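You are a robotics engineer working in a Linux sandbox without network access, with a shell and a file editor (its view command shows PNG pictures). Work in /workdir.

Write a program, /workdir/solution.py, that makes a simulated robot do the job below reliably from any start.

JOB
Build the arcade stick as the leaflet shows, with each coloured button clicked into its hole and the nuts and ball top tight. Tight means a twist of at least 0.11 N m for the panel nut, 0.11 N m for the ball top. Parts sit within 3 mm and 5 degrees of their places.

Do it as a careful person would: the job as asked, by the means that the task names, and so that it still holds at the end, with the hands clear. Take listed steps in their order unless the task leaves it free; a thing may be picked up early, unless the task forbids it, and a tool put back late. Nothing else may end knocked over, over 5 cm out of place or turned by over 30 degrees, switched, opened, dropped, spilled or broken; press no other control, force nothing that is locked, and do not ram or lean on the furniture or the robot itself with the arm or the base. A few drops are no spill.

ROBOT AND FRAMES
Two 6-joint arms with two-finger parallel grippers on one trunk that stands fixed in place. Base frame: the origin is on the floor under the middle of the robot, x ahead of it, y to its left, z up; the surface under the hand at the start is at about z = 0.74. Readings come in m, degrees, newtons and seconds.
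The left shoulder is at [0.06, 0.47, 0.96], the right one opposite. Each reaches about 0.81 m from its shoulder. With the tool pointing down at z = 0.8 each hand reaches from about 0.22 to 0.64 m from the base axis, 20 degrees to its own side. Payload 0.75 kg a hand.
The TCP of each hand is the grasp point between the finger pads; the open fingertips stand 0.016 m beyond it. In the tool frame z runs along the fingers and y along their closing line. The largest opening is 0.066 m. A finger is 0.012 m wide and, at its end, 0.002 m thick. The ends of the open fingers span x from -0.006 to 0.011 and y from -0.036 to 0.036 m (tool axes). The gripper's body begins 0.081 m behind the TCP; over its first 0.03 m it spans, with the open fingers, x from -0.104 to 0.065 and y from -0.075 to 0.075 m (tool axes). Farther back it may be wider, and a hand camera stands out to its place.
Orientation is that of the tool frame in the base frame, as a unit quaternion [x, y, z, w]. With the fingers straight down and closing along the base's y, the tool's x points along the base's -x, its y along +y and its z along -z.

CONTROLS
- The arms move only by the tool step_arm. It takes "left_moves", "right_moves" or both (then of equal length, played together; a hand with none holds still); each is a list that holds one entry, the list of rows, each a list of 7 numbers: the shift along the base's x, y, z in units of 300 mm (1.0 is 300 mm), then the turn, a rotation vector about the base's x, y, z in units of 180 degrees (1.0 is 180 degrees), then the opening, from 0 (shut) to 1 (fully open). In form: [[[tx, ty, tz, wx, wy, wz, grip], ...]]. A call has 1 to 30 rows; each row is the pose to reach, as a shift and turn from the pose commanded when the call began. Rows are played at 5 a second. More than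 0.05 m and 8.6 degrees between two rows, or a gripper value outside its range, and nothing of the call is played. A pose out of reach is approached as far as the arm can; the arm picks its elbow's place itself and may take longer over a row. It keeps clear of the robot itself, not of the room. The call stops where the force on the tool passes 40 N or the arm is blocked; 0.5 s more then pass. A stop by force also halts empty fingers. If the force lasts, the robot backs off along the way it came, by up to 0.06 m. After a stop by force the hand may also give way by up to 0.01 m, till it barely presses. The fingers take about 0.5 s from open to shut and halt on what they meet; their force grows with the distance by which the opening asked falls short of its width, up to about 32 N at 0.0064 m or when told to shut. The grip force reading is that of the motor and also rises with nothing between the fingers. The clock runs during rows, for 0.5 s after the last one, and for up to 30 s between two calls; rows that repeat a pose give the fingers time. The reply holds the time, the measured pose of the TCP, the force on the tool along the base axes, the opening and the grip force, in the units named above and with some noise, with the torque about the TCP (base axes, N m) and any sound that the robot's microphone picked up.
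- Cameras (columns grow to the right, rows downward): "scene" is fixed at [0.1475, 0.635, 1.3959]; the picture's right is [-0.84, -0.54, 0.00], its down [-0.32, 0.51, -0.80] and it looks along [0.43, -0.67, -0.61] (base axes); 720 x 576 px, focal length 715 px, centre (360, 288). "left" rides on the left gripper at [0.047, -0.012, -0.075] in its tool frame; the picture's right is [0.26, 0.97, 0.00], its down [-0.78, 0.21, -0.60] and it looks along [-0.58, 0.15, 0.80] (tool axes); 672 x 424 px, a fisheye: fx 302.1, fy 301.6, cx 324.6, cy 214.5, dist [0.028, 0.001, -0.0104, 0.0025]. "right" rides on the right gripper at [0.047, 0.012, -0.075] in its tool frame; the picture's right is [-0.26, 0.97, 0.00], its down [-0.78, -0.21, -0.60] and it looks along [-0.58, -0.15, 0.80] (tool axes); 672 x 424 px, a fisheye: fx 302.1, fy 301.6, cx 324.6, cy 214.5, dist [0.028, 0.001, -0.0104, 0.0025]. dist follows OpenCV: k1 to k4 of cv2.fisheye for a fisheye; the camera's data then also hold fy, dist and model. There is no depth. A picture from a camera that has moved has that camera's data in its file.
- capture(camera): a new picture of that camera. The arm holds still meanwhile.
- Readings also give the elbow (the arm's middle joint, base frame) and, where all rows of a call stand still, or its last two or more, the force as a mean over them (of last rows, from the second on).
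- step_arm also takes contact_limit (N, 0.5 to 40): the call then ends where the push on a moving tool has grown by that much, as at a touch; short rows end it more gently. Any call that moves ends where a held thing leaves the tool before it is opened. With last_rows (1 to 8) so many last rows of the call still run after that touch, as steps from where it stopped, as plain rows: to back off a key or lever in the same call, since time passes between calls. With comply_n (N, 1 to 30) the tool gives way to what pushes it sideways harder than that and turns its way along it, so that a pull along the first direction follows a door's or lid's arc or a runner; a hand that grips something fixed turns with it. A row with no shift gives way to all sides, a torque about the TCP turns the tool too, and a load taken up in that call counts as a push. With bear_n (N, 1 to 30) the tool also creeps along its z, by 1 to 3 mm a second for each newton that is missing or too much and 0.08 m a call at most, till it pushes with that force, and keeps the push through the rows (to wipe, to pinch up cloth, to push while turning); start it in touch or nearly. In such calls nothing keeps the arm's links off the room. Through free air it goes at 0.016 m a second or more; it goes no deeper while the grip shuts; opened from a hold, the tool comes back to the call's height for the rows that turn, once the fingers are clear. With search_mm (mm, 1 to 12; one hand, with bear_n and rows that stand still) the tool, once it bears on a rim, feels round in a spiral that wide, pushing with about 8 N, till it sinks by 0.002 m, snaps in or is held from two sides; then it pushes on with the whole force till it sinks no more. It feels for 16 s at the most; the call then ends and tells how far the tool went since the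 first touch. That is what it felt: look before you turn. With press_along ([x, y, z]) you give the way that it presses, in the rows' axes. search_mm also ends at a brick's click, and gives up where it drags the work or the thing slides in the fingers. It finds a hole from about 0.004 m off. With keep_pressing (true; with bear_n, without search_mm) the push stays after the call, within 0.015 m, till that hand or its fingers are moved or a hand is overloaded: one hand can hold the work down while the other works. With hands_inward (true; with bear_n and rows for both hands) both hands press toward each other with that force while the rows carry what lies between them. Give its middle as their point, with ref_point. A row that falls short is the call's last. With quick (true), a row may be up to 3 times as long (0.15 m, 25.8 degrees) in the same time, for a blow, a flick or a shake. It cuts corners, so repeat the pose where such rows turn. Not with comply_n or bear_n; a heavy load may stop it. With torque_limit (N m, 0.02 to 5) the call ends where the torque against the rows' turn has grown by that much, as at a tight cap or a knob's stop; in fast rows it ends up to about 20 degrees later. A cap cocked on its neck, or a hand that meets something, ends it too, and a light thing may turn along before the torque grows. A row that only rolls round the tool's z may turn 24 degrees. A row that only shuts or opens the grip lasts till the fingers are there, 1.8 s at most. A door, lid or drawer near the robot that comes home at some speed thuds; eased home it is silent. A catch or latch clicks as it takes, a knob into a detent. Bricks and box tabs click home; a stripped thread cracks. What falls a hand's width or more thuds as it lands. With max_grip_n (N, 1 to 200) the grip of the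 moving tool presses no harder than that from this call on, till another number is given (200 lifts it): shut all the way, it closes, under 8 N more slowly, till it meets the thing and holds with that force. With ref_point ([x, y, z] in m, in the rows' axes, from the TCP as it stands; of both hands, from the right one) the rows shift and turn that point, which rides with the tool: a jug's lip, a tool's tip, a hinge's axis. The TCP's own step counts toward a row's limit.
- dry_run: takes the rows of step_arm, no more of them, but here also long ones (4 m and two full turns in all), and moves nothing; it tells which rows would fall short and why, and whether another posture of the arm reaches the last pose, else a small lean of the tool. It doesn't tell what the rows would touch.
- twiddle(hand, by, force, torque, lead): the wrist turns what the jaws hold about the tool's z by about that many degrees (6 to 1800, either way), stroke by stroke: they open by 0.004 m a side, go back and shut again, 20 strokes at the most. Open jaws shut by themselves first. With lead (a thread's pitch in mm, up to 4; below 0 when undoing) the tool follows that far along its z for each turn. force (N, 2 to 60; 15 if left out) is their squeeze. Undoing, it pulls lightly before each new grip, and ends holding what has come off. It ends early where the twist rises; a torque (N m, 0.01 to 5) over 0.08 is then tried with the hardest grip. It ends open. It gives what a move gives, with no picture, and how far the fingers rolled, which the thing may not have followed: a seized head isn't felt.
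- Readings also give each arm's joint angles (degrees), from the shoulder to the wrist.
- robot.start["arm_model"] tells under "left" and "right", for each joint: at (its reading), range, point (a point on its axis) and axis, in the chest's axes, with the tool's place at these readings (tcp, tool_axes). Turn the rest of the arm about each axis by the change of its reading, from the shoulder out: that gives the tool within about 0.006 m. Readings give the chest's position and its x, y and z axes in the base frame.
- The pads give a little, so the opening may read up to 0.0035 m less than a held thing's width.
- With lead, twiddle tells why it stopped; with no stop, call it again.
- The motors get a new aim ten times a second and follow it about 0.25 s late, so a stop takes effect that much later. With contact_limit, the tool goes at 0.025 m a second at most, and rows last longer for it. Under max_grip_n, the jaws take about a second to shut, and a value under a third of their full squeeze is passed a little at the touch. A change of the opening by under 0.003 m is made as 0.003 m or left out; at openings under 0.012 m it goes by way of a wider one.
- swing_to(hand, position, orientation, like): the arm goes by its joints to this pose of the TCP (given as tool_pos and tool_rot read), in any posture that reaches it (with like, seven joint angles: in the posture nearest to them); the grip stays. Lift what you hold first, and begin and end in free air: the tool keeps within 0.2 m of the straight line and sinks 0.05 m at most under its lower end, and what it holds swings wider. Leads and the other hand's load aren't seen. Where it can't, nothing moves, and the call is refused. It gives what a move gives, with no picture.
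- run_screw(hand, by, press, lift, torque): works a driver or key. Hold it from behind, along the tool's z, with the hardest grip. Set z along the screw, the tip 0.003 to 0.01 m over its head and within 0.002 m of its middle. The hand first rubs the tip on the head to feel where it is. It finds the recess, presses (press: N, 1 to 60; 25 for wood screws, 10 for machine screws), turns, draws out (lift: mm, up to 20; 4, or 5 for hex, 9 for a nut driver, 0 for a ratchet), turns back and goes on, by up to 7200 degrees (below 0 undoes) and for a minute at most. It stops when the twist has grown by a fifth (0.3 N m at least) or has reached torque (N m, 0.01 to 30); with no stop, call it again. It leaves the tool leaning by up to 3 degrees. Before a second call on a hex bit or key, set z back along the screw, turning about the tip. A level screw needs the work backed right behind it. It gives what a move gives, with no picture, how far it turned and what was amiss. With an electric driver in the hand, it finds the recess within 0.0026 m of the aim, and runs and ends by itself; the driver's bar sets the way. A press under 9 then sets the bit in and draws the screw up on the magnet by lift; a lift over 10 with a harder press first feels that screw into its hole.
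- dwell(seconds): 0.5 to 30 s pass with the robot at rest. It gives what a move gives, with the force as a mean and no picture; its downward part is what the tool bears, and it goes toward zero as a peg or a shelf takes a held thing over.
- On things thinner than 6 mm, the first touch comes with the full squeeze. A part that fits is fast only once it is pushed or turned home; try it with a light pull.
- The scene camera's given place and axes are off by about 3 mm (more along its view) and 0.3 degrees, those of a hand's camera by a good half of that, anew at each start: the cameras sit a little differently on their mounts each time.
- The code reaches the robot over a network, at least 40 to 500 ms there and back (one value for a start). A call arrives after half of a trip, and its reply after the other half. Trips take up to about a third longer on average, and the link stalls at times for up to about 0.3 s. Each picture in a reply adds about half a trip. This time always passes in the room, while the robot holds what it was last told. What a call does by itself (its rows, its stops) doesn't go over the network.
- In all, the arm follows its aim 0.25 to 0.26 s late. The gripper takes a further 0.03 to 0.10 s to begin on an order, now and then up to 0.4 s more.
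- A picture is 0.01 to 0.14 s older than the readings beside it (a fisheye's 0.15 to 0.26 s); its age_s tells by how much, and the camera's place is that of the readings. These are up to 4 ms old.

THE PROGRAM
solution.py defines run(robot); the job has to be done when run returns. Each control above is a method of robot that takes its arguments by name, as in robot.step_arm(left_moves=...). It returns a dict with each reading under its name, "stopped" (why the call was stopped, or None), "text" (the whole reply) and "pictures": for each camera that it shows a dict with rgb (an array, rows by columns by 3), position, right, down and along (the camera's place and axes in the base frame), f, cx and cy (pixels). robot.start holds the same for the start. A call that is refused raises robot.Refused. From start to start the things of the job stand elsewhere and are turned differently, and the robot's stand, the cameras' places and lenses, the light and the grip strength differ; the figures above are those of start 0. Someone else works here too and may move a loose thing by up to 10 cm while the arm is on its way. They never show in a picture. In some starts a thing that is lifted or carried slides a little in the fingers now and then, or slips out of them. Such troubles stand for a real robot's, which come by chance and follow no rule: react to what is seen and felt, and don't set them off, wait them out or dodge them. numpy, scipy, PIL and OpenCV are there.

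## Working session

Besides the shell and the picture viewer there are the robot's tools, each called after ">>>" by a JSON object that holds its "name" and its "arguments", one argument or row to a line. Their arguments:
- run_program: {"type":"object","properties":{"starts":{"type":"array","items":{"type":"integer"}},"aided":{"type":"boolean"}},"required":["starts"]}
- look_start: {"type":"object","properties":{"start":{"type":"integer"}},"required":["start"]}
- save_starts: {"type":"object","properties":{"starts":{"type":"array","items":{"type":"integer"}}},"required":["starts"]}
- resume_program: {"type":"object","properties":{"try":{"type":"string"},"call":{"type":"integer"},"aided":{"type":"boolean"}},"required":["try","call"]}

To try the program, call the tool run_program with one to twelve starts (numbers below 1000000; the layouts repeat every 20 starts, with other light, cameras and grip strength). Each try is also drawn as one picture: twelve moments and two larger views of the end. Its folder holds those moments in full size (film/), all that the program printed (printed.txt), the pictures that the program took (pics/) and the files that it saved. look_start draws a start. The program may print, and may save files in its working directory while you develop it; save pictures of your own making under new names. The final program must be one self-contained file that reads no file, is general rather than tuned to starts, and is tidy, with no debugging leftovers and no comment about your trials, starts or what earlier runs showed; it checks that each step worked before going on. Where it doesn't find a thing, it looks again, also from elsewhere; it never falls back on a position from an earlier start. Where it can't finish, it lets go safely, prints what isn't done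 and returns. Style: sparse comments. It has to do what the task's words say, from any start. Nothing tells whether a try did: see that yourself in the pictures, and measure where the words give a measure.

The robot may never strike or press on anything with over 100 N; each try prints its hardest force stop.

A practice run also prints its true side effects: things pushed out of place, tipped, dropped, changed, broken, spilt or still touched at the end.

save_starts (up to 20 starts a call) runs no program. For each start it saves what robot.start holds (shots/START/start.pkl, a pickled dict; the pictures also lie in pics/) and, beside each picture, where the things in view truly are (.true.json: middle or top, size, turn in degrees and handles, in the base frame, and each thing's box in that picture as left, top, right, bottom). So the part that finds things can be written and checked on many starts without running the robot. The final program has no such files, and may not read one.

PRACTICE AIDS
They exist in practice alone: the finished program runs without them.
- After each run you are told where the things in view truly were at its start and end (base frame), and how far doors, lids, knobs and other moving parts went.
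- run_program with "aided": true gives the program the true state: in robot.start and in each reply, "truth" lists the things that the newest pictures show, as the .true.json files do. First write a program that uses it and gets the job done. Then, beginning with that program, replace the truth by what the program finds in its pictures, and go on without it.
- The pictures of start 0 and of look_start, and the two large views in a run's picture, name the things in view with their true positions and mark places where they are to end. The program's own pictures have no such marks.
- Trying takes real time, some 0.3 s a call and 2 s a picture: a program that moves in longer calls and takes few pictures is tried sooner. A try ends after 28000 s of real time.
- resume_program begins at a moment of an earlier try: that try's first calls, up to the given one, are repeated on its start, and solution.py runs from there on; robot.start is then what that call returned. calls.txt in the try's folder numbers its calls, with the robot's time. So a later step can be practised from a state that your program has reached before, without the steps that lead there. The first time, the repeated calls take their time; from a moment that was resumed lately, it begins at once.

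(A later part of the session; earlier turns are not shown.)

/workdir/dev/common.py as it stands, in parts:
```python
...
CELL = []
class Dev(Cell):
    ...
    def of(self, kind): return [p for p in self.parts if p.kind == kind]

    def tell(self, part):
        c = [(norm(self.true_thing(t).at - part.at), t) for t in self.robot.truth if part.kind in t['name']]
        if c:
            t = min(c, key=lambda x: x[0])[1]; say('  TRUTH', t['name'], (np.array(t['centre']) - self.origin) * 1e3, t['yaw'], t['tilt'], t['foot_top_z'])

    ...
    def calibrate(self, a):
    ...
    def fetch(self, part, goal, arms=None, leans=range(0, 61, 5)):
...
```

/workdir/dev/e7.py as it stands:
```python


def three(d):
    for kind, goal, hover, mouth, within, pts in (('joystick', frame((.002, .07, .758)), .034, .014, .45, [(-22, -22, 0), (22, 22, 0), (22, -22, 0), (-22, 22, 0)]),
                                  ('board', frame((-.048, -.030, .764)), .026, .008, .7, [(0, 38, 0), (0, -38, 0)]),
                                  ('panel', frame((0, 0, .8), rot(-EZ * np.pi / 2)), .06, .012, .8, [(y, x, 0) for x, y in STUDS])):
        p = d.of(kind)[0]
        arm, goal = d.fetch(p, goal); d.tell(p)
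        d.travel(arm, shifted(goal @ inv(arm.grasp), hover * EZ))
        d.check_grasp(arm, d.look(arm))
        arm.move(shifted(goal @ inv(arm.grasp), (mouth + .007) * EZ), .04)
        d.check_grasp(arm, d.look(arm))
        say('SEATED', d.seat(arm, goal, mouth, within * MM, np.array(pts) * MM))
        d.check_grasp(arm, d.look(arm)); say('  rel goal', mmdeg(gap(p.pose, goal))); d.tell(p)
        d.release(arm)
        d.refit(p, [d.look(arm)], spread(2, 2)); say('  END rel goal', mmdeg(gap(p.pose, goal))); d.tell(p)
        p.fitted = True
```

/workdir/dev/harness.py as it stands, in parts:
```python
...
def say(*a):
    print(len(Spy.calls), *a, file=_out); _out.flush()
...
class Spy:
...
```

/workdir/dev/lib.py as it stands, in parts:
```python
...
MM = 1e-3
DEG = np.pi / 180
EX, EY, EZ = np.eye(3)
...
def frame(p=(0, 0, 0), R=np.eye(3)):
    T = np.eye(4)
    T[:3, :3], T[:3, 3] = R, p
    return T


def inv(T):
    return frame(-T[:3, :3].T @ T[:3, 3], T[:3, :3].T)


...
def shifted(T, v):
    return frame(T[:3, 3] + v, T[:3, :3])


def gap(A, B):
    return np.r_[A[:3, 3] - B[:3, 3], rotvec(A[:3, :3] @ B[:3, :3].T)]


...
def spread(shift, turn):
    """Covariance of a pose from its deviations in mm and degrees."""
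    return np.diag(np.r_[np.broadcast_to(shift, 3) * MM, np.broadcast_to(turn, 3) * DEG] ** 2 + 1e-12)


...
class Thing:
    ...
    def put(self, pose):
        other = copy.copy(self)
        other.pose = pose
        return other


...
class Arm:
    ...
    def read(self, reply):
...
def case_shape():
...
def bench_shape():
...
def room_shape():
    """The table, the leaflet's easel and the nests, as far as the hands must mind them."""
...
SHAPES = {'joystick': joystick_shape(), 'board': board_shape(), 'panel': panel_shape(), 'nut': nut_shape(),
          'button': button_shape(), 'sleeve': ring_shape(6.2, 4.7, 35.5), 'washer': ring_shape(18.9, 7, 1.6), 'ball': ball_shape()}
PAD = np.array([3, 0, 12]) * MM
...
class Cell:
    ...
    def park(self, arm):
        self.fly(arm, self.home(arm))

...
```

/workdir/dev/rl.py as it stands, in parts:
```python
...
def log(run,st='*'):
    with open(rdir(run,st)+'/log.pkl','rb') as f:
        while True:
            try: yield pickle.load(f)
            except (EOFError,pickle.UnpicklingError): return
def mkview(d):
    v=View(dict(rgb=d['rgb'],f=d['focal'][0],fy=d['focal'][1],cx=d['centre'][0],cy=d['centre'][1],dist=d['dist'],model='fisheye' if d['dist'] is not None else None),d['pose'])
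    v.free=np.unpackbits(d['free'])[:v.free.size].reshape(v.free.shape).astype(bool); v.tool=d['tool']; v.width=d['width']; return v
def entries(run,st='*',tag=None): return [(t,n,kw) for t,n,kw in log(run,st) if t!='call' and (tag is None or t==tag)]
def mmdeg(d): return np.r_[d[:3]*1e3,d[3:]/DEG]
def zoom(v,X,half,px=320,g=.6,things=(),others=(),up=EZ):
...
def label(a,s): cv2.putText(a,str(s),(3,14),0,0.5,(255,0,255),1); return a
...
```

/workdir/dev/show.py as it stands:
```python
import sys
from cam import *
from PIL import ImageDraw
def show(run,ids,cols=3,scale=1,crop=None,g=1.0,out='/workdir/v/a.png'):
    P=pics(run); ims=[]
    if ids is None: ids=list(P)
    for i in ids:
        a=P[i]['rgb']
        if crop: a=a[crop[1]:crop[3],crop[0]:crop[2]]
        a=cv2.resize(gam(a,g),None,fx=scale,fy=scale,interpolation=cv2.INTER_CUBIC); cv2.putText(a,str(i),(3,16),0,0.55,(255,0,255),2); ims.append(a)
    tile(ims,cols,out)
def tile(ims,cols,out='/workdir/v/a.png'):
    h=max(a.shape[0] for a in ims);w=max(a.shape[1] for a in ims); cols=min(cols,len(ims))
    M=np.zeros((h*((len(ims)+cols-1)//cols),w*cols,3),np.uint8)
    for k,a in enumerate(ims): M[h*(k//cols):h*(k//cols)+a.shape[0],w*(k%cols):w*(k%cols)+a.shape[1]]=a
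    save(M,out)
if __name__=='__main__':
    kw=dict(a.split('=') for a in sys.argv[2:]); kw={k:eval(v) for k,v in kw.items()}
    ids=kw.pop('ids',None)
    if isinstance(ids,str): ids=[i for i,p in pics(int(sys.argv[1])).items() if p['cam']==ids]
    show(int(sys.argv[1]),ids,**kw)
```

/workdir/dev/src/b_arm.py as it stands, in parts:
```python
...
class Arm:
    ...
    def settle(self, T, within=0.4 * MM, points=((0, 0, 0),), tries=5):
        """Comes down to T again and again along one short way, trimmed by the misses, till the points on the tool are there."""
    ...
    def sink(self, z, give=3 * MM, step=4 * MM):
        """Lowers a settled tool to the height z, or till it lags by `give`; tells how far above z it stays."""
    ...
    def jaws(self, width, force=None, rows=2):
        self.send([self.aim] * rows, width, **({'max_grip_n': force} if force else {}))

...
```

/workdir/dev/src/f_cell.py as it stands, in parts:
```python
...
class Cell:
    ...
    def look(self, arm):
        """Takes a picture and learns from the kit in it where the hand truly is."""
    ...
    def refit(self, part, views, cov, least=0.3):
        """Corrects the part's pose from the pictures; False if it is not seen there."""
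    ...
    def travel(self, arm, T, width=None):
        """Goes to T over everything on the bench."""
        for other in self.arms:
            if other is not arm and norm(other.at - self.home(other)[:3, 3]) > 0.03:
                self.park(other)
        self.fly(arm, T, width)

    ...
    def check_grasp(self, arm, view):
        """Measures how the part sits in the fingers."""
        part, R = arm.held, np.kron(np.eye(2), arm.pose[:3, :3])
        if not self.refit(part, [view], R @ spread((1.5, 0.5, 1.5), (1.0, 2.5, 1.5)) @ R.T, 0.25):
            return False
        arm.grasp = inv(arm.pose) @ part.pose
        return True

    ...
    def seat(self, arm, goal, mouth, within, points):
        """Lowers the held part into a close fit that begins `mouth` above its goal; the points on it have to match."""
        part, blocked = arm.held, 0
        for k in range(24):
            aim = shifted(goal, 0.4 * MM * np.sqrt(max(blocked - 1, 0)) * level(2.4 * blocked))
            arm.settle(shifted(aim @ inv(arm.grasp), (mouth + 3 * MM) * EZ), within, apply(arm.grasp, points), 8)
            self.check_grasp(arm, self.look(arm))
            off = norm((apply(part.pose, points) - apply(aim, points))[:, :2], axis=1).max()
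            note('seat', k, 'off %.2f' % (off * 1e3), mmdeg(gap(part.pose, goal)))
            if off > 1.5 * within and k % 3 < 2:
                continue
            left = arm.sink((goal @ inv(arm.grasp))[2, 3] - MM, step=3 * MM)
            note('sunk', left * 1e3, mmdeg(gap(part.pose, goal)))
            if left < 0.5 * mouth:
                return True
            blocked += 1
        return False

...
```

```bash
cd /workdir/dev; for s in 2 7; do grep -E "PLAN|seat|sunk|SEAT|END|TRUTH|>>|odd" ../runs/017_start$s/out.txt | cut -c1-200; grep -c settle ../runs/017_start$s/out.txt; done
```

```text
52 PLAN joystick left cost 0.21 lean 10
69   TRUTH joystick unit [-195.  -39.  813.] 67.0 0 [0.769, 0.857]
83 seat 0 off 1.40 [ 0.98 -0.82 18.26 -0.22  0.01 -0.23]
89 seat 1 off 0.25 [-0.22  0.08 15.5   0.3  -0.04  0.04]
91 sunk 15.628390861007535 [ 0.42 -0.27 14.63  0.27 -0.18  0.02]
100 seat 2 off 0.84 [ 0.64 -0.29 18.95 -0.01  0.31 -0.27]
103 sunk 14.983732242747848 [ 2.13 -1.09 13.98 -0.29  0.01 -0.2 ]
112 seat 3 off 2.76 [-1.91  1.09 15.87  1.24  1.82 -0.58]
120 seat 4 off 0.19 [ 0.02 -0.53 17.62  0.21 -0.06  0.13]
129 sunk 1.0890774795782043 [ 2.26 -1.78  0.09 -0.12 -0.46  0.22]
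129 SEATED True
130   TRUTH joystick unit [  3.  69. 802.] 90.0 1 [0.757, 0.847]
133   END rel goal [ 1.03 -1.14 -0.51 -0.27  0.43  0.08]
133   TRUTH joystick unit [  3.  69. 801.] 90.0 0 [0.757, 0.845]
133 PLAN board right cost 0.45 lean 15
146   TRUTH encoder board [-151.   90.  788.] -91.0 1 [0.782, 0.795]
156 seat 0 off 0.81 [-0.19  0.73 10.56  0.05 -0.26  0.23]
160 sunk 3.2596928735488806 [ 0.72  0.38  2.37  0.27 -0.22  0.04]
160 SEATED True
161   TRUTH encoder board [-48. -30. 771.] -89.0 2 [0.763, 0.779]
164   END rel goal [ 0.09  0.1   0.94  0.57 -1.29  0.26]
164   TRUTH encoder board [-48. -30. 770.] -90.0 0 [0.764, 0.776]
164 PLAN panel left cost 0.68 lean 20
177   TRUTH top panel [-35. 237. 790.] 0.0 0 [0.788, 0.791]
188 seat 0 off 0.50 [-0.06 -0.42 14.61 -0.7  -0.84  0.04]
194 sunk 2.3720480396862698 [-0.07 -0.84  1.22 -0.75 -1.   -0.15]
194 SEATED True
195   TRUTH top panel [  0.  -1. 802.] -90.0 0 [0.8, 0.804]
198   END rel goal [-0.34  0.13  0.32 -0.16  0.1  -0.04]
198   TRUTH top panel [  0.  -0. 801.] -90.0 0 [0.8, 0.803]
53
50 PLAN joystick left cost 0.20 lean 10
67   TRUTH joystick unit [-193.  -65.  812.] -45.0 1 [0.768, 0.857]
81 seat 0 off 0.64 [ 0.42 -0.42 16.91  0.02  0.02  0.08]
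88 sunk 0.3896688353944855 [-0.36 -0.65 -0.61 -0.05  0.06  0.24]
88 SEATED True
89   TRUTH joystick unit [  2.  70. 801.] -90.0 0 [0.757, 0.845]
92   END rel goal [-0.35 -1.69 -1.57 -1.15 -0.18  0.18]
92   TRUTH joystick unit [  2.  70. 801.] -90.0 0 [0.757, 0.845]
92 PLAN board right cost 0.34 lean 10
105   TRUTH encoder board [-148.   89.  788.] -90.0 0 [0.782, 0.795]
113 seat 0 off 0.61 [ 0.45 -0.05 11.51  0.26 -0.09 -0.24]
120 sunk 1.0815207863584808 [ 0.8   0.29  0.33  0.42 -0.02 -0.49]
120 SEATED True
121   TRUTH encoder board [-47. -30. 771.] -90.0 2 [0.763, 0.778]
124   END rel goal [ 0.63 -0.34  0.39 -0.21 -0.49 -0.15]
124   TRUTH encoder board [-48. -30. 770.] -90.0 0 [0.764, 0.776]
124 PLAN panel left cost 0.41 lean 15
137   TRUTH top panel [-35. 236. 789.] 1.0 0 [0.787, 0.791]
151 seat 0 off 1.06 [-0.46 -0.38 13.68 -0.03 -0.17 -0.22]
156 sunk 3.8905102205191167 [ 0.02 -0.71  2.84 -0.19 -0.31 -0.13]
156 SEATED True
157   TRUTH top panel [  0.  -1. 804.] -90.0 2 [0.8, 0.808]
160   END rel goal [ 0.09 -0.92  0.31 -0.06  0.08 -0.02]
160   TRUTH top panel [  0.  -1. 801.] -90.0 0 [0.8, 0.803]
27
```

```bash
cd /workdir/dev; cat >> common.py <<'E'


def checkpoint(d, name):
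    arms = [{k: v for k, v in vars(a).items() if k not in ('robot', 'held', 'reply')} for a in d.arms]
    held = [d.parts.index(a.held) if a.held else None for a in d.arms]
    parts = [{k: v for k, v in vars(p).items() if k != 'shape'} for p in d.parts]
    _pickle.dump((len(Spy.calls), d.origin, arms, held, parts), open(f'ck_{name}.pkl', 'wb')); say('CHECKPOINT', name)

def restore(robot, cls=None):
    import base64, zlib
    n, origin, arms, held, parts = _pickle.loads(zlib.decompress(base64.b64decode(CK)))
    d = object.__new__(cls or Dev); d.robot = Spy(robot); d.origin = origin; CELL.append(d); Spy.calls += [0] * n
    d.case, d.bench, d.room = (Thing('fixed', shape, frame()) for shape in (case_shape(), bench_shape(), room_shape()))
    d.parts = []
    for p in parts:
        t = Thing(p['kind'], SHAPES[p['kind']], None); vars(t).update(p); d.parts.append(t)
    d.arms = d.left, d.right = object.__new__(Arm), object.__new__(Arm)
    for a, s, h in zip(d.arms, arms, held):
        vars(a).update(s); a.robot = d.robot; a.held = None if h is None else d.parts[h]; a.reply = d.robot.dwell(seconds=0.5); a.read(a.reply)
    return d
E
cat > mk.sh <<'E'
#!/bin/bash
cd /workdir/dev; cat src/[a-x]_*.py > lib.py; cat lib.py harness.py "$@" > /workdir/solution.py
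if [ -n "$CK" ]; then python3 -c "
import base64,zlib,sys,pickle
b=open('/workdir/runs/$CK','rb').read(); print('resume at call',pickle.loads(b)[0],file=sys.stderr); print('CK =',base64.b64encode(zlib.compress(b)))" >> /workdir/solution.py; fi
python3 -m py_compile /workdir/solution.py
E
sed -i 's/frame((.002, .07, .758)), .034, .014/frame((.002, .07, .757)), .034, .015/' e7.py
cat > r1.py <<'E'

def run(robot):
    d = Dev(robot)
    for a in d.arms: d.calibrate(a)
    three(d)
    for a in d.arms: d.park(a)
    checkpoint(d, 'panel')
E
./mk.sh common.py e7.py r1.py; tail -5 ../runs/017_start2/calls.txt; head -3 ../runs/017_start2/calls.txt | cut -c1-200
```

```text
194 408.1 s step_arm
195 408.5 s capture
196 410.8 s step_arm
197 413.2 s step_arm
198 413.7 s capture
1 2.5 s swing_to
2 4.0 s swing_to
3 5.5 s step_arm
```

>>> {"name": "run_program", "arguments": {
  "starts": [2,13],
  "aided": true
}}

```text
start 2: the program ran to its end; ended at 410 s after 196 calls; force stops 0; side effects: none; picture: runs/018_start2/film.png
truly, at the start (base frame, m): encoder board middle [0.35, 0.08, 0.766], turned -90.0 degrees; joystick unit middle [0.306, -0.05, 0.794], turned 67.0 degrees; top panel middle [0.465, 0.228, 0.765], turned 0.0 degrees; shaft sleeve middle [0.504, -0.152, 0.768], turned -178.0 degrees; dust washer middle [0.333, -0.175, 0.761], turned -90.0 degrees; panel nut middle [0.385, -0.175, 0.756], turned 0.0 degrees; panel nut middle [0.397, -0.241, 0.756], turned -33.0 degrees; panel nut middle [0.439, -0.336, 0.756], turned -9.0 degrees; panel nut middle [0.394, -0.303, 0.756], turned -156.0 degrees; blue arcade button middle [0.554, -0.368, 0.755], turned -128.0 degrees; red arcade button middle [0.497, -0.358, 0.755], turned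 -70.0 degrees; yellow arcade button middle [0.511, -0.246, 0.765], turned -90.0 degrees; white arcade button middle [0.563, -0.246, 0.765], turned -90.0 degrees; white arcade button middle [0.459, -0.192, 0.765], turned -90.0 degrees; yellow arcade button middle [0.511, -0.192, 0.765], turned -90.0 degrees; blue arcade button middle [0.563, -0.192, 0.765], turned -90.0 degrees
truly, at the end (base frame, m): joystick unit middle [0.502, 0.06, 0.801], turned 89.0 degrees; top panel middle [0.499, -0.01, 0.801], turned -90.0 degrees; shaft sleeve middle [0.504, -0.152, 0.768], turned -178.0 degrees; dust washer middle [0.333, -0.175, 0.761], turned -90.0 degrees; panel nut middle [0.385, -0.175, 0.756], turned 0.0 degrees; panel nut middle [0.397, -0.241, 0.756], turned -33.0 degrees; panel nut middle [0.439, -0.336, 0.756], turned -9.0 degrees; panel nut middle [0.394, -0.303, 0.756], turned -156.0 degrees; blue arcade button middle [0.554, -0.368, 0.755], turned -128.0 degrees; red arcade button middle [0.497, -0.358, 0.755], turned -70.0 degrees; yellow arcade button middle [0.511, -0.246, 0.765], turned -90.0 degrees; white arcade button middle [0.563, -0.246, 0.765], turned -90.0 degrees; white arcade button middle [0.459, -0.192, 0.765], turned -90.0 degrees; yellow arcade button middle [0.511, -0.192, 0.765], turned -90.0 degrees; blue arcade button middle [0.563, -0.192, 0.765], turned -90.0 degrees; red arcade button middle [0.419, -0.391, 0.755], turned -149.0 degrees

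start 13: the program crashed; ended at 158 s after 68 calls; force stops 0; side effects: none; picture: runs/018_start13/film.png
truly, at the start (base frame, m): encoder board middle [0.4, 0.08, 0.766], turned -90.0 degrees; joystick unit middle [0.315, -0.005, 0.784], turned 3.0 degrees; top panel middle [0.515, 0.228, 0.765], turned 0.0 degrees; shaft sleeve middle [0.499, -0.149, 0.768], turned -143.0 degrees; dust washer middle [0.383, -0.175, 0.761], turned -90.0 degrees; panel nut middle [0.428, -0.109, 0.756], turned 63.0 degrees; panel nut middle [0.457, -0.235, 0.756], turned 89.0 degrees; panel nut middle [0.617, -0.385, 0.746], turned 133.0 degrees; panel nut middle [0.417, -0.309, 0.756], turned -135.0 degrees; blue arcade button middle [0.613, -0.3, 0.765], turned -90.0 degrees; red arcade button middle [0.473, -0.361, 0.755], turned 165.0 degrees; yellow arcade button middle [0.532, -0.382, 0.755], turned -50.0 degrees; white arcade button middle [0.444, -0.161, 0.765], turned 94.0 degrees; white arcade button middle [0.509, -0.192, 0.765], turned -90.0 degrees; yellow arcade button middle [0.561, -0.192, 0.765], turned -90.0 degrees; blue arcade button middle [0.613, -0.192, 0.765], turned -90.0 degrees
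truly, at the end (base frame, m): encoder board middle [0.4, 0.08, 0.766], turned -90.0 degrees; joystick unit middle [0.316, -0.004, 0.784], turned 13.0 degrees; top panel middle [0.515, 0.228, 0.765], turned 0.0 degrees; shaft sleeve middle [0.499, -0.149, 0.768], turned -142.0 degrees; dust washer middle [0.383, -0.175, 0.761], turned -90.0 degrees; panel nut middle [0.428, -0.109, 0.756], turned 63.0 degrees; panel nut middle [0.457, -0.235, 0.756], turned 89.0 degrees; panel nut middle [0.617, -0.385, 0.746], turned 133.0 degrees; panel nut middle [0.417, -0.309, 0.756], turned -135.0 degrees; blue arcade button middle [0.613, -0.3, 0.765], turned -90.0 degrees; red arcade button middle [0.473, -0.361, 0.755], turned 165.0 degrees; yellow arcade button middle [0.532, -0.382, 0.755], turned -50.0 degrees; white arcade button middle [0.444, -0.161, 0.765], turned 95.0 degrees; white arcade button middle [0.509, -0.192, 0.765], turned -90.0 degrees; yellow arcade button middle [0.561, -0.192, 0.765], turned -90.0 degrees; blue arcade button middle [0.613, -0.192, 0.765], turned -90.0 degrees
Traceback (most recent call last):
  File "solution.py", line 1227, in run
    three(d)
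    ~~~~~^^^
  File "solution.py", line 1214, in three
    d.travel(arm, shifted(goal @ inv(arm.grasp), hover * EZ))
    ~~~~~~~~^^^^^^^^^^^^^^^^^^^^^^^^^^^^^^^^^^^^^^^^^^^^^^^^^
  File "solution.py", line 1017, in travel
    self.fly(arm, T, width)
    ~~~~~~~~^^^^^^^^^^^^^^^
  File "solution.py", line 1031, in fly
    raise Trouble(f'the {arm.name} arm was stopped on its way')
<run_path>.Trouble: the left arm was stopped on its way
```

```bash
cd /workdir/dev; for s in 2 13; do grep -E "PLAN|seat|sunk|SEAT|END|>>|odd|CHECK" ../runs/018_start$s/out.txt | cut -c1-200; tail -2 ../runs/018_start$s/calls.txt | cut -c1-100; tail -5 ../runs/018_start$s/printed.txt; done
```

```text
52 PLAN joystick left cost 0.21 lean 10
77 seat 0 off 0.96 [ 0.28 -0.86 17.11 -0.52 -0.24 -0.11]
86 seat 1 off 0.69 [ 0.3  -0.5  19.16 -0.1  -0.1   0.21]
88 seat 2 off 0.24 [-0.15  0.15 18.72  0.06 -0.04  0.04]
91 sunk 15.505958336922587 [ 2.46 -0.6  14.5  -0.31 -0.44  0.11]
95 seat 3 off 2.24 [-1.01  1.27 17.15  1.47  1.2  -1.14]
104 seat 4 off 1.58 [-1.23  0.96 16.67  0.65  0.52 -0.05]
107 seat 5 off 0.60 [-0.4   0.4  17.67  0.09  0.26  0.05]
115 sunk 1.3581009625870388 [ 0.34 -0.2   0.36 -0.14  0.02 -0.03]
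115 SEATED True
119   END rel goal [ 1.75 -1.03 -1.21 -0.72 -1.24 -0.74]
119 PLAN board right cost 0.45 lean 15
139 seat 0 off 0.58 [ 0.4  -0.29 10.95  0.1  -0.33 -0.16]
144 sunk 1.1363399801322949 [ 0.86  0.27  0.3   0.42 -0.4  -0.15]
144 SEATED True
148   END rel goal [ 0.42 -0.19  0.72  0.74 -1.56  0.08]
148 PLAN panel left cost 0.68 lean 20
171 seat 0 off 0.48 [-0.1   0.31 13.75 -0.55 -0.6   0.09]
173 sunk 12.208963294946917 [ 0.23 -0.8  11.08 -0.74 -0.86 -0.01]
181 seat 1 off 0.80 [-0.04 -0.18 14.98  0.04 -0.31  0.31]
188 sunk 1.3745212954796582 [-0.35 -0.57  0.33  0.04 -0.42  0.09]
188 SEATED True
192   END rel goal [-0.92 -0.01 -0.16 -0.09  0.15  0.16]
196 CHECKPOINT panel
195 407.6 s step_arm
196 409.7 s step_arm
51 PLAN joystick left cost 0.45 lean 20
68    >> step_arm stopped in row 4 (left hand): the held thing left the tool; the commanded pose is now the measured one []
67 155.9 s capture
68 158.0 s step_arm
    self.fly(arm, T, width)
    ~~~~~~~~^^^^^^^^^^^^^^^
  File "solution.py", line 1031, in fly
    raise Trouble(f'the {arm.name} arm was stopped on its way')
<run_path>.Trouble: the left arm was stopped on its way
```

```bash
cd /workdir/dev; sed -n '12,60p' ../runs/018_start13/out.txt | cut -c1-220; echo; awk '$1>=86 && $1<=96' ../runs/018_start2/out.txt | cut -c1-200
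```

```text
51 look right [ -60.36 -120.03  871.17] innov [ 0.22 -0.52 -0.86  0.13 -0.33  0.15] n 475 sh 0.68 sd [0.14 0.12 0.17] 
51 PLAN joystick left cost 0.45 lean 20
56 look left [-235.31    5.07  863.33] innov [-0.65 -1.63  0.39  0.12 -0.05 -0.11] n 202 sh 0.81 sd [0.42 0.75 0.37] 
56   refit joystick [-0.5  -0.21  0.33 -0.09 -0.07  0.07] n 181 sh 0.70 sd [0.06 0.15 0.22 0.24 0.19 0.2 ] -> [-235.45    4.72  740.33]
57 settle 0 [-1.07 -0.62  0.04  0.01  0.04 -0.16] [-1.08 -0.61  0.04]
58 settle 1 [ 0.04  0.38 -0.66  0.01  0.15  0.29] [ 0.01  0.38 -0.65]
59 sink [-234.88    5.52  845.3 ] lag 0.0 [0.3 0.1 2.3]
60 sink [-234.89    5.47  839.  ] lag -0.3 [ 1.3 -1.2  1. ]
61 sink [-234.87    5.18  833.48] lag 0.2 [ 0.6 -1.1  2.8]
62 sink [-235.16    5.22  827.59] lag 0.3 [ 1.  -0.2  2. ]
63 sink [-234.99    5.05  820.97] lag -0.4 [ 0.5 -0.6  1.5]
64 sink [-235.88    6.1   814.47] lag -0.8 [-0.1  1.   1.2]
64   at pick err [-0.92  0.13 -0.16  0.16 -0.03 -0.31] -0.00016230474505385395
65   shut width 8.4 of 9.0 21.1
67 look left [-235.04    7.37  835.09] innov [-0.5  -0.    0.11  0.09 -0.09 -0.16] n 160 sh 0.75 sd [0.33 0.86 0.47] 
67   refit joystick [-0.5   0.19  0.86 -0.17 -0.08  0.34] n 297 sh 0.67 sd [0.05 0.09 0.18 0.16 0.17 0.11] -> [-235.39    6.55  762.18]
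67   TRUTH joystick unit [-235.    7.  805.] 4.0 0 [0.761, 0.849]
68    >> step_arm stopped in row 4 (left hand): the held thing left the tool; the commanded pose is now the measured one []

86 look left [  2.85  68.09 847.69] innov [-0.26 -0.05 -0.06 -0.06 -0.02  0.  ] n 601 sh 0.78 sd [0.17 0.08 0.09] 
86   refit joystick [-0.02  0.02 -0.04  0.09  0.09 -0.12] n 222 sh 0.65 sd [0.08 0.06 0.23 0.28 0.41 0.12] -> [  2.3   69.5  776.16]
86 seat 1 off 0.69 [ 0.3  -0.5  19.16 -0.1  -0.1   0.21]
87 settle 0 [ 0.12 -0.06 -0.77  0.03  0.03 -0.05] [ 0.09 -0.02 -0.76]
88 look left [  2.42  68.49 847.26] innov [-0.16  0.07  0.02 -0.02 -0.02  0.04] n 603 sh 0.77 sd [0.17 0.08 0.09] 
88   refit joystick [ 0.02 -0.    0.01  0.07 -0.01 -0.02] n 224 sh 0.64 sd [0.07 0.06 0.22 0.28 0.38 0.12] -> [  1.85  70.15 775.72]
88 seat 2 off 0.24 [-0.15  0.15 18.72  0.06 -0.04  0.04]
89 sink [  2.31  68.53 844.42] lag 0.2 [ 0.3 -1.   0.1]
90 sink [  2.93  67.61 843.77] lag 2.5 [ 2.4 -0.9  4.5]
91 sink [  4.44  68.24 843.  ] lag 4.4 [ 2.9 -2.   6.6]
91 sunk 15.505958336922587 [ 2.46 -0.6  14.5  -0.31 -0.44  0.11]
92 settle 0 [-0.57 -0.12 -0.12  0.05 -0.11  0.1 ] [-0.44 -0.06 -0.12]
93 settle 1 [ 1.23 -0.93  2.53 -0.09 -0.2   0.21] [ 1.48 -1.04  2.52]
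94 settle 2 [-0.18 -0.2   0.92 -0.13 -0.06 -0.14] [-0.09 -0.36  0.91]
95 look left [  2.71  68.66 845.58] innov [ 0.04  0.08  0.26 -0.02 -0.02  0.02] n 607 sh 0.77 sd [0.16 0.08 0.09] 
95   refit joystick [-0.3  -0.18 -0.06  1.33  1.14 -1.28] n 226 sh 0.66 sd [0.07 0.06 0.21 0.32 0.4  0.12] -> [  0.99  71.27 774.15]
95 seat 3 off 2.24 [-1.01  1.27 17.15  1.47  1.2  -1.14]
96 settle 0 [-0.39 -1.07  2.59 -0.18 -0.03  0.  ] [-0.35 -1.3   2.59]
```

```bash
cd /workdir/dev; sed -i 's/(mouth + 3 \* MM) \* EZ), within/(mouth + 2 * MM) * EZ), within/' src/f_cell.py
cat > r2.py <<'E'

def shot(d, arm, part, tag=''):
    v = d.look(arm); p = part.put(part.pose)
    d.refit(p, [v], spread((1, 1, 1.5), (2, 2, 0))); say('   SHOT', tag, p.at * 1e3, p.axis); d.tell(part); return p

def run(robot):
    d = restore(robot); arm = d.right
    PAD[0] = 0
    p = d.of('nut')[0]; goal = frame((-.064, -.104, .803))
    arm, goal = d.fetch(p, goal, [arm], [0]); d.tell(p)
    say('grip force', arm.reply['right_grasp_force'], d.robot.dwell(seconds=2)['right_grasp_force'])
    d.travel(arm, shifted(goal @ inv(arm.grasp), .02 * EZ)); d.check_grasp(arm, d.look(arm))
    T = goal @ inv(arm.grasp)
    arm.settle(shifted(T, .010 * EZ), .5 * MM, [arm.grasp[:3, 3]], 8); d.check_grasp(arm, d.look(arm)); say('rel', mmdeg(gap(p.pose, goal)))
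    say('LEFT', arm.sink(T[2, 3] - .001, step=2 * MM) * 1e3); d.check_grasp(arm, d.look(arm)); say('rel', mmdeg(gap(p.pose, goal))); d.tell(p)
    arm.held = None
    arm.jaws(0.032, rows=4); p.pose = shot(d, arm, p, 'released').pose
    checkpoint(d, 'nut')
    for k in range(8):
        r = d.robot.twiddle(hand='right', by=180, force=15, torque=0.07, lead=1); arm.read(r); say('tool', arm.at * 1e3, arm.q / DEG)
        p.pose = shot(d, arm, p, k).pose
    for tq in (.12, .2):
        r = d.robot.twiddle(hand='right', by=360, force=15, torque=tq, lead=1); arm.read(r); say('tool', arm.at * 1e3)
        p.pose = shot(d, arm, p, k).pose
E
CK=018_start2/ck_panel.pkl ./mk.sh common.py e7.py r2.py
```

```text
resume at call 196
```

>>> {"name": "resume_program", "arguments": {
  "try": "018_start2",
  "call": 196,
  "aided": true
}}

```text
start 2: the program ran to its end; ended at 735 s after 49 calls; force stops 0; side effects: fs nut0 is still touched; picture: runs/019_start2/film.png
truly, at the start (base frame, m): encoder board middle [0.35, 0.08, 0.766], turned -90.0 degrees; joystick unit middle [0.306, -0.05, 0.794], turned 67.0 degrees; top panel middle [0.465, 0.228, 0.765], turned 0.0 degrees; shaft sleeve middle [0.504, -0.152, 0.768], turned -178.0 degrees; dust washer middle [0.333, -0.175, 0.761], turned -90.0 degrees; panel nut middle [0.385, -0.175, 0.756], turned 0.0 degrees; panel nut middle [0.397, -0.241, 0.756], turned -33.0 degrees; panel nut middle [0.439, -0.336, 0.756], turned -9.0 degrees; panel nut middle [0.394, -0.303, 0.756], turned -156.0 degrees; blue arcade button middle [0.554, -0.368, 0.755], turned -128.0 degrees; red arcade button middle [0.497, -0.358, 0.755], turned -70.0 degrees; yellow arcade button middle [0.511, -0.246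, 0.765], turned -90.0 degrees; white arcade button middle [0.563, -0.246, 0.765], turned -90.0 degrees; white arcade button middle [0.459, -0.192, 0.765], turned -90.0 degrees; yellow arcade button middle [0.511, -0.192, 0.765], turned -90.0 degrees; blue arcade button middle [0.563, -0.192, 0.765], turned -90.0 degrees
truly, at the end (base frame, m): encoder board middle [0.452, -0.04, 0.77], turned -90.0 degrees; joystick unit middle [0.502, 0.06, 0.801], turned 90.0 degrees; top panel middle [0.5, -0.009, 0.801], turned -90.0 degrees; shaft sleeve middle [0.504, -0.152, 0.768], turned -178.0 degrees; dust washer middle [0.333, -0.175, 0.761], turned -90.0 degrees; panel nut middle [0.436, -0.114, 0.81], turned -125.0 degrees; panel nut middle [0.397, -0.241, 0.756], turned -33.0 degrees; panel nut middle [0.439, -0.336, 0.756], turned -9.0 degrees; panel nut middle [0.394, -0.303, 0.756], turned -156.0 degrees; blue arcade button middle [0.554, -0.368, 0.755], turned -128.0 degrees; red arcade button middle [0.497, -0.358, 0.755], turned -70.0 degrees; yellow arcade button middle [0.511, -0.246, 0.765], turned -90.0 degrees; white arcade button middle [0.563, -0.246, 0.765], turned -90.0 degrees; white arcade button middle [0.459, -0.192, 0.765], turned -90.0 degrees; yellow arcade button middle [0.511, -0.192, 0.765], turned -90.0 degrees; blue arcade button middle [0.563, -0.192, 0.765], turned -90.0 degrees
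```

```bash
cd /workdir/dev; ls ../runs | tail -1; grep -vE "settle|look|refit" ../runs/019*/out.txt | cut -c1-420; tail -5 ../runs/019*/printed.txt
```

```text
019_start2
198 PLAN nut right cost 0.07 lean 0
203 sink [-114.17 -165.3   777.78] lag -0.3 [ 0.4 -0.1  1.5]
204 sink [-114.27 -165.74  772.43] lag 0.4 [-0.1  0.2  1.1]
205 sink [-114.4  -165.67  769.36] lag -0.3 [1.  0.8 1.8]
205   at pick err [ 0.35 -0.97 -0.63 -0.08 -0.1   0.1 ] -0.0006293565194944728
206   shut width 21.1 of 22.0 19.6
208   TRUTH panel nut [-113. -164.  784.] 0.0 1 [0.777, 0.79]
209 grip force 19.6 20.1
217 rel [-0.03 -0.24  9.98 -0.48  0.86 -0.36]
218 sink [ -63.18 -103.25  830.73] lag 0.5 [-0.2  0.5  2.3]
219 sink [ -62.7  -104.16  828.54] lag 0.2 [ 0.1 -0.7  1.8]
220 sink [ -62.79 -103.84  827.22] lag 0.9 [ 0.4 -0.2  6.5]
221 sink [ -62.7  -103.75  827.22] lag 2.8 [-2.1 -1.6  8.6]
222 sink [ -62.5  -103.64  826.7 ] lag 3.8 [-2.  0. 12.]
222 LEFT 5.44080617615994
223 rel [ 1.33 -0.22  4.66  0.8  -0.69 -0.41]
223   TRUTH panel nut [ -64. -104.  815.] -1.0 0 [0.809, 0.822]
225    SHOT released [ -62.67 -104.22  807.66] [-0.01 -0.01  1.  ]
225   TRUTH panel nut [ -64. -104.  815.] -1.0 0 [0.809, 0.822]
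225 CHECKPOINT nut
226 tool [ -61.77 -103.03  827.82] [43.31 43.27 68.34  0.59 70.67  4.91]
227    SHOT 0 [ -62.67 -104.22  807.66] [-0.01 -0.01  1.  ]
227   TRUTH panel nut [ -64. -104.  815.] -171.0 0 [0.809, 0.822]
228 tool [ -63.09 -103.19  825.03] [43.44 43.28 69.07  0.37 69.97 87.1 ]
229    SHOT 1 [ -62.67 -104.22  807.66] [-0.01 -0.01  1.  ]
229   TRUTH panel nut [ -64. -104.  815.] 10.0 0 [0.808, 0.821]
230 tool [ -62.74 -102.99  828.22] [ 43.41  43.32  68.33   0.44  70.73 134.14]
231    SHOT 2 [ -62.67 -104.22  807.66] [-0.01 -0.01  1.  ]
231   TRUTH panel nut [ -64. -104.  814.] -170.0 0 [0.808, 0.821]
232 tool [ -63.92 -103.91  826.78] [ 43.47  43.34  68.61   0.19  70.64 133.21]
233    SHOT 3 [ -62.67 -104.22  807.66] [-0.01 -0.01  1.  ]
233   TRUTH panel nut [ -64. -104.  814.] 7.0 0 [0.807, 0.82]
234 tool [ -64.32 -103.71  825.09] [ 43.45  43.45  68.76   0.38  70.36 132.5 ]
235    SHOT 4 [ -62.67 -104.22  807.66] [-0.01 -0.01  1.  ]
235   TRUTH panel nut [ -64. -104.  813.] -176.0 0 [0.807, 0.82]
236 tool [ -63.22 -102.79  825.81] [ 43.53  43.56  68.41   0.09  70.53 132.2 ]
237    SHOT 5 [ -62.67 -104.22  807.66] [-0.01 -0.01  1.  ]
237   TRUTH panel nut [ -64. -104.  813.] 3.0 0 [0.806, 0.819]
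238 tool [ -64.17 -103.96  821.49] [ 43.57  43.8   68.87  -0.01  70.   130.81]
239    SHOT 6 [ -62.67 -104.22  807.66] [-0.01 -0.01  1.  ]
239   TRUTH panel nut [ -64. -104.  812.] -177.0 0 [0.806, 0.819]
240 tool [ -63.4  -103.52  822.2 ] [ 43.53  43.91  68.44  -0.02  70.22 169.9 ]
241    SHOT 7 [ -62.67 -104.22  807.66] [-0.01 -0.01  1.  ]
241   TRUTH panel nut [ -64. -104.  812.] -34.0 0 [0.805, 0.818]
242 tool [ -59.69 -104.76  823.48]
243    SHOT 7 [ -62.67 -104.22  807.66] [-0.01 -0.01  1.  ]
243   TRUTH panel nut [ -64. -104.  811.] -30.0 0 [0.804, 0.817]
244    >> twiddle the arm has no room for the strokes []
244 tool [ -65.01 -106.12  822.07]
245    SHOT 7 [ -62.67 -104.22  807.66] [-0.01 -0.01  1.  ]
245   TRUTH panel nut [ -64. -104.  810.] -125.0 0 [0.804, 0.817]
```

```bash
cd /workdir/dev; grep -E "refit|look" ../runs/019*/out.txt | cut -c1-200 | head -20; python3 - <<'E'
from rl import *
ims=[]
for t,n,kw in entries(19,2,'look'):
    v=mkview(kw['view'])
    if n in (200,208,217,225,245): ims.append(label(gam(v.rgb,.7),n))
    if n==217: z=[zoom(v,(-.064,-.104,.817),.022,336,.7)]
    if n==245: z+=[zoom(v,(-.064,-.104,.81),.022,336,.7)]
ims.append(np.hstack(z)); tile(ims,2)
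E
python3 - <<'E'
import sys; sys.path.insert(0,'/workdir/dev')
from rl import *
for t,n,kw in log(19,2):
    if t=='call' and n in (226,242): print({k:v for k,v in kw['reply'].items() if k not in('truth','text') and 'left' not in k})
E
```

```text
201 look right [-114.59 -164.63  796.25] innov [-0.38 -0.46 -0.16  0.06  0.14  0.05] n 411 sh 0.60 sd [0.11 0.13 0.11] 
201   refit nut [ 0.25  0.3  -0.01 -0.01  0.02  0.  ] n 65 sh 0.46 sd [0.18 0.13 0.29 0.3  0.3  2.  ] -> [-114.75 -164.7   749.49]
208 look right [-113.31 -163.5   796.05] innov [ 0.46 -0.38 -0.18 -0.07 -0.03 -0.  ] n 371 sh 0.65 sd [0.13 0.14 0.13] 
208   refit nut [ 0.39 -0.56 -0.31  1.58 -1.76  0.01] n 49 sh 0.69 sd [0.3  0.2  0.54 0.89 0.95 1.5 ] -> [-112.04 -163.54  776.23]
212 look right [ -64.79 -103.87  841.92] innov [ 0.43 -0.7   0.   -0.05 -0.07  0.32] n 364 sh 0.60 sd [0.11 0.11 0.12] 
212   refit nut [-0.27  0.02  0.39  0.11 -0.16 -0.  ] n 47 sh 0.69 sd [0.27 0.21 0.57 0.91 0.96 1.5 ] -> [ -64.49 -104.76  822.68]
217 look right [ -63.7  -103.44  832.35] innov [ 0.05 -0.23 -0.11 -0.03  0.09  0.17] n 342 sh 0.58 sd [0.11 0.11 0.13] 
217   refit nut [-0.   -0.25  0.02 -0.44  0.54  0.  ] n 48 sh 0.67 sd [0.27 0.18 0.55 0.87 0.95 1.5 ] -> [ -64.03 -104.24  812.98]
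223 look right [ -62.5  -103.64  826.7 ] innov [ 0.33 -0.22 -1.08  0.55 -0.19  0.04] n 319 sh 0.58 sd [0.1  0.12 0.25] 
223   refit nut [-0.26 -0.18  0.91  0.87 -1.28 -0.02] n 47 sh 0.67 sd [0.27 0.18 0.53 0.88 0.94 1.5 ] -> [ -62.67 -104.22  807.66]
225 look right [ -63.07 -104.1   826.32] innov [ 0.38 -0.16 -0.6   0.18 -0.15  0.15] n 376 sh 0.60 sd [0.11 0.12 0.23] 
225   refit nut none
227 look right [ -61.77 -103.03  827.82] innov [-0.15 -0.22 -0.17  0.19 -0.01  0.23] n 524 sh 0.62 sd [0.09 0.08 0.21] 
227   refit nut none
229 look right [ -63.09 -103.19  825.03] innov [-1.22 -0.47  0.03 -0.09  0.02 -0.06] n 298 sh 0.56 sd [0.1  0.16 0.13] 
229   refit nut none
231 look right [ -62.74 -102.99  828.22] innov [-0.51  0.17  0.07 -0.08  0.01  0.07] n 336 sh 0.77 sd [0.06 0.1  0.07] 
231   refit nut none
233 look right [ -63.92 -103.91  826.78] innov [-0.02 -0.02  0.04 -0.13  0.04  0.03] n 330 sh 0.72 sd [0.06 0.11 0.08] 
233   refit nut none
{'stopped': None, 'clock': 484.9, 'right_tool_pos': [0.437, -0.1119, 0.8275], 'right_tool_rot': [-0.327, 0.945, -0.004, -0.02], 'right_wrist_force': [1.5, 1.4, 0.5], 'right_mean force': [1.54, 1.37, 0.64], 'right_ft_torque': [-0.05, 0.09, 0.04], 'right_gripper_width': 0.0541, 'right_grasp_force': 0.0, 'right_joint angles': [43.3, 43.3, 0.0, 68.4, 0.6, 70.7, 4.9], 'right_elbow': [0.2411, -0.299, 1.1379], 'chest position': [0.0, -0.0, 0.9601], 'chest axes': [[1.0, 0.0, 0.0], [0.0, 1.0, 0.0], [0.0, 0.0, 1.0]], 'fingers rolled': 180.0, 'strokes': 3}
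{'stopped': None, 'clock': 705.4, 'right_tool_pos': [0.4394, -0.1144, 0.8223], 'right_tool_rot': [0.207, 0.978, -0.023, -0.002], 'right_wrist_force': [-1.4, -1.4, 0.4], 'right_mean force': [-2.51, -1.89, 0.5], 'right_ft_torque': [-0.01, 0.01, 0.03], 'right_gripper_width': 0.0534, 'right_grasp_force': 0.0, 'right_joint angles': [43.6, 43.7, 0.0, 68.6, -1.3, 70.0, 67.9], 'right_elbow': [0.2408, -0.2969, 1.1361], 'chest position': [0.0, -0.0, 0.9601], 'chest axes': [[1.0, 0.0, 0.0], [0.0, 1.0, 0.0], [0.0, 0.0, 1.0]], 'fingers rolled': 360.0, 'strokes': 5}
```

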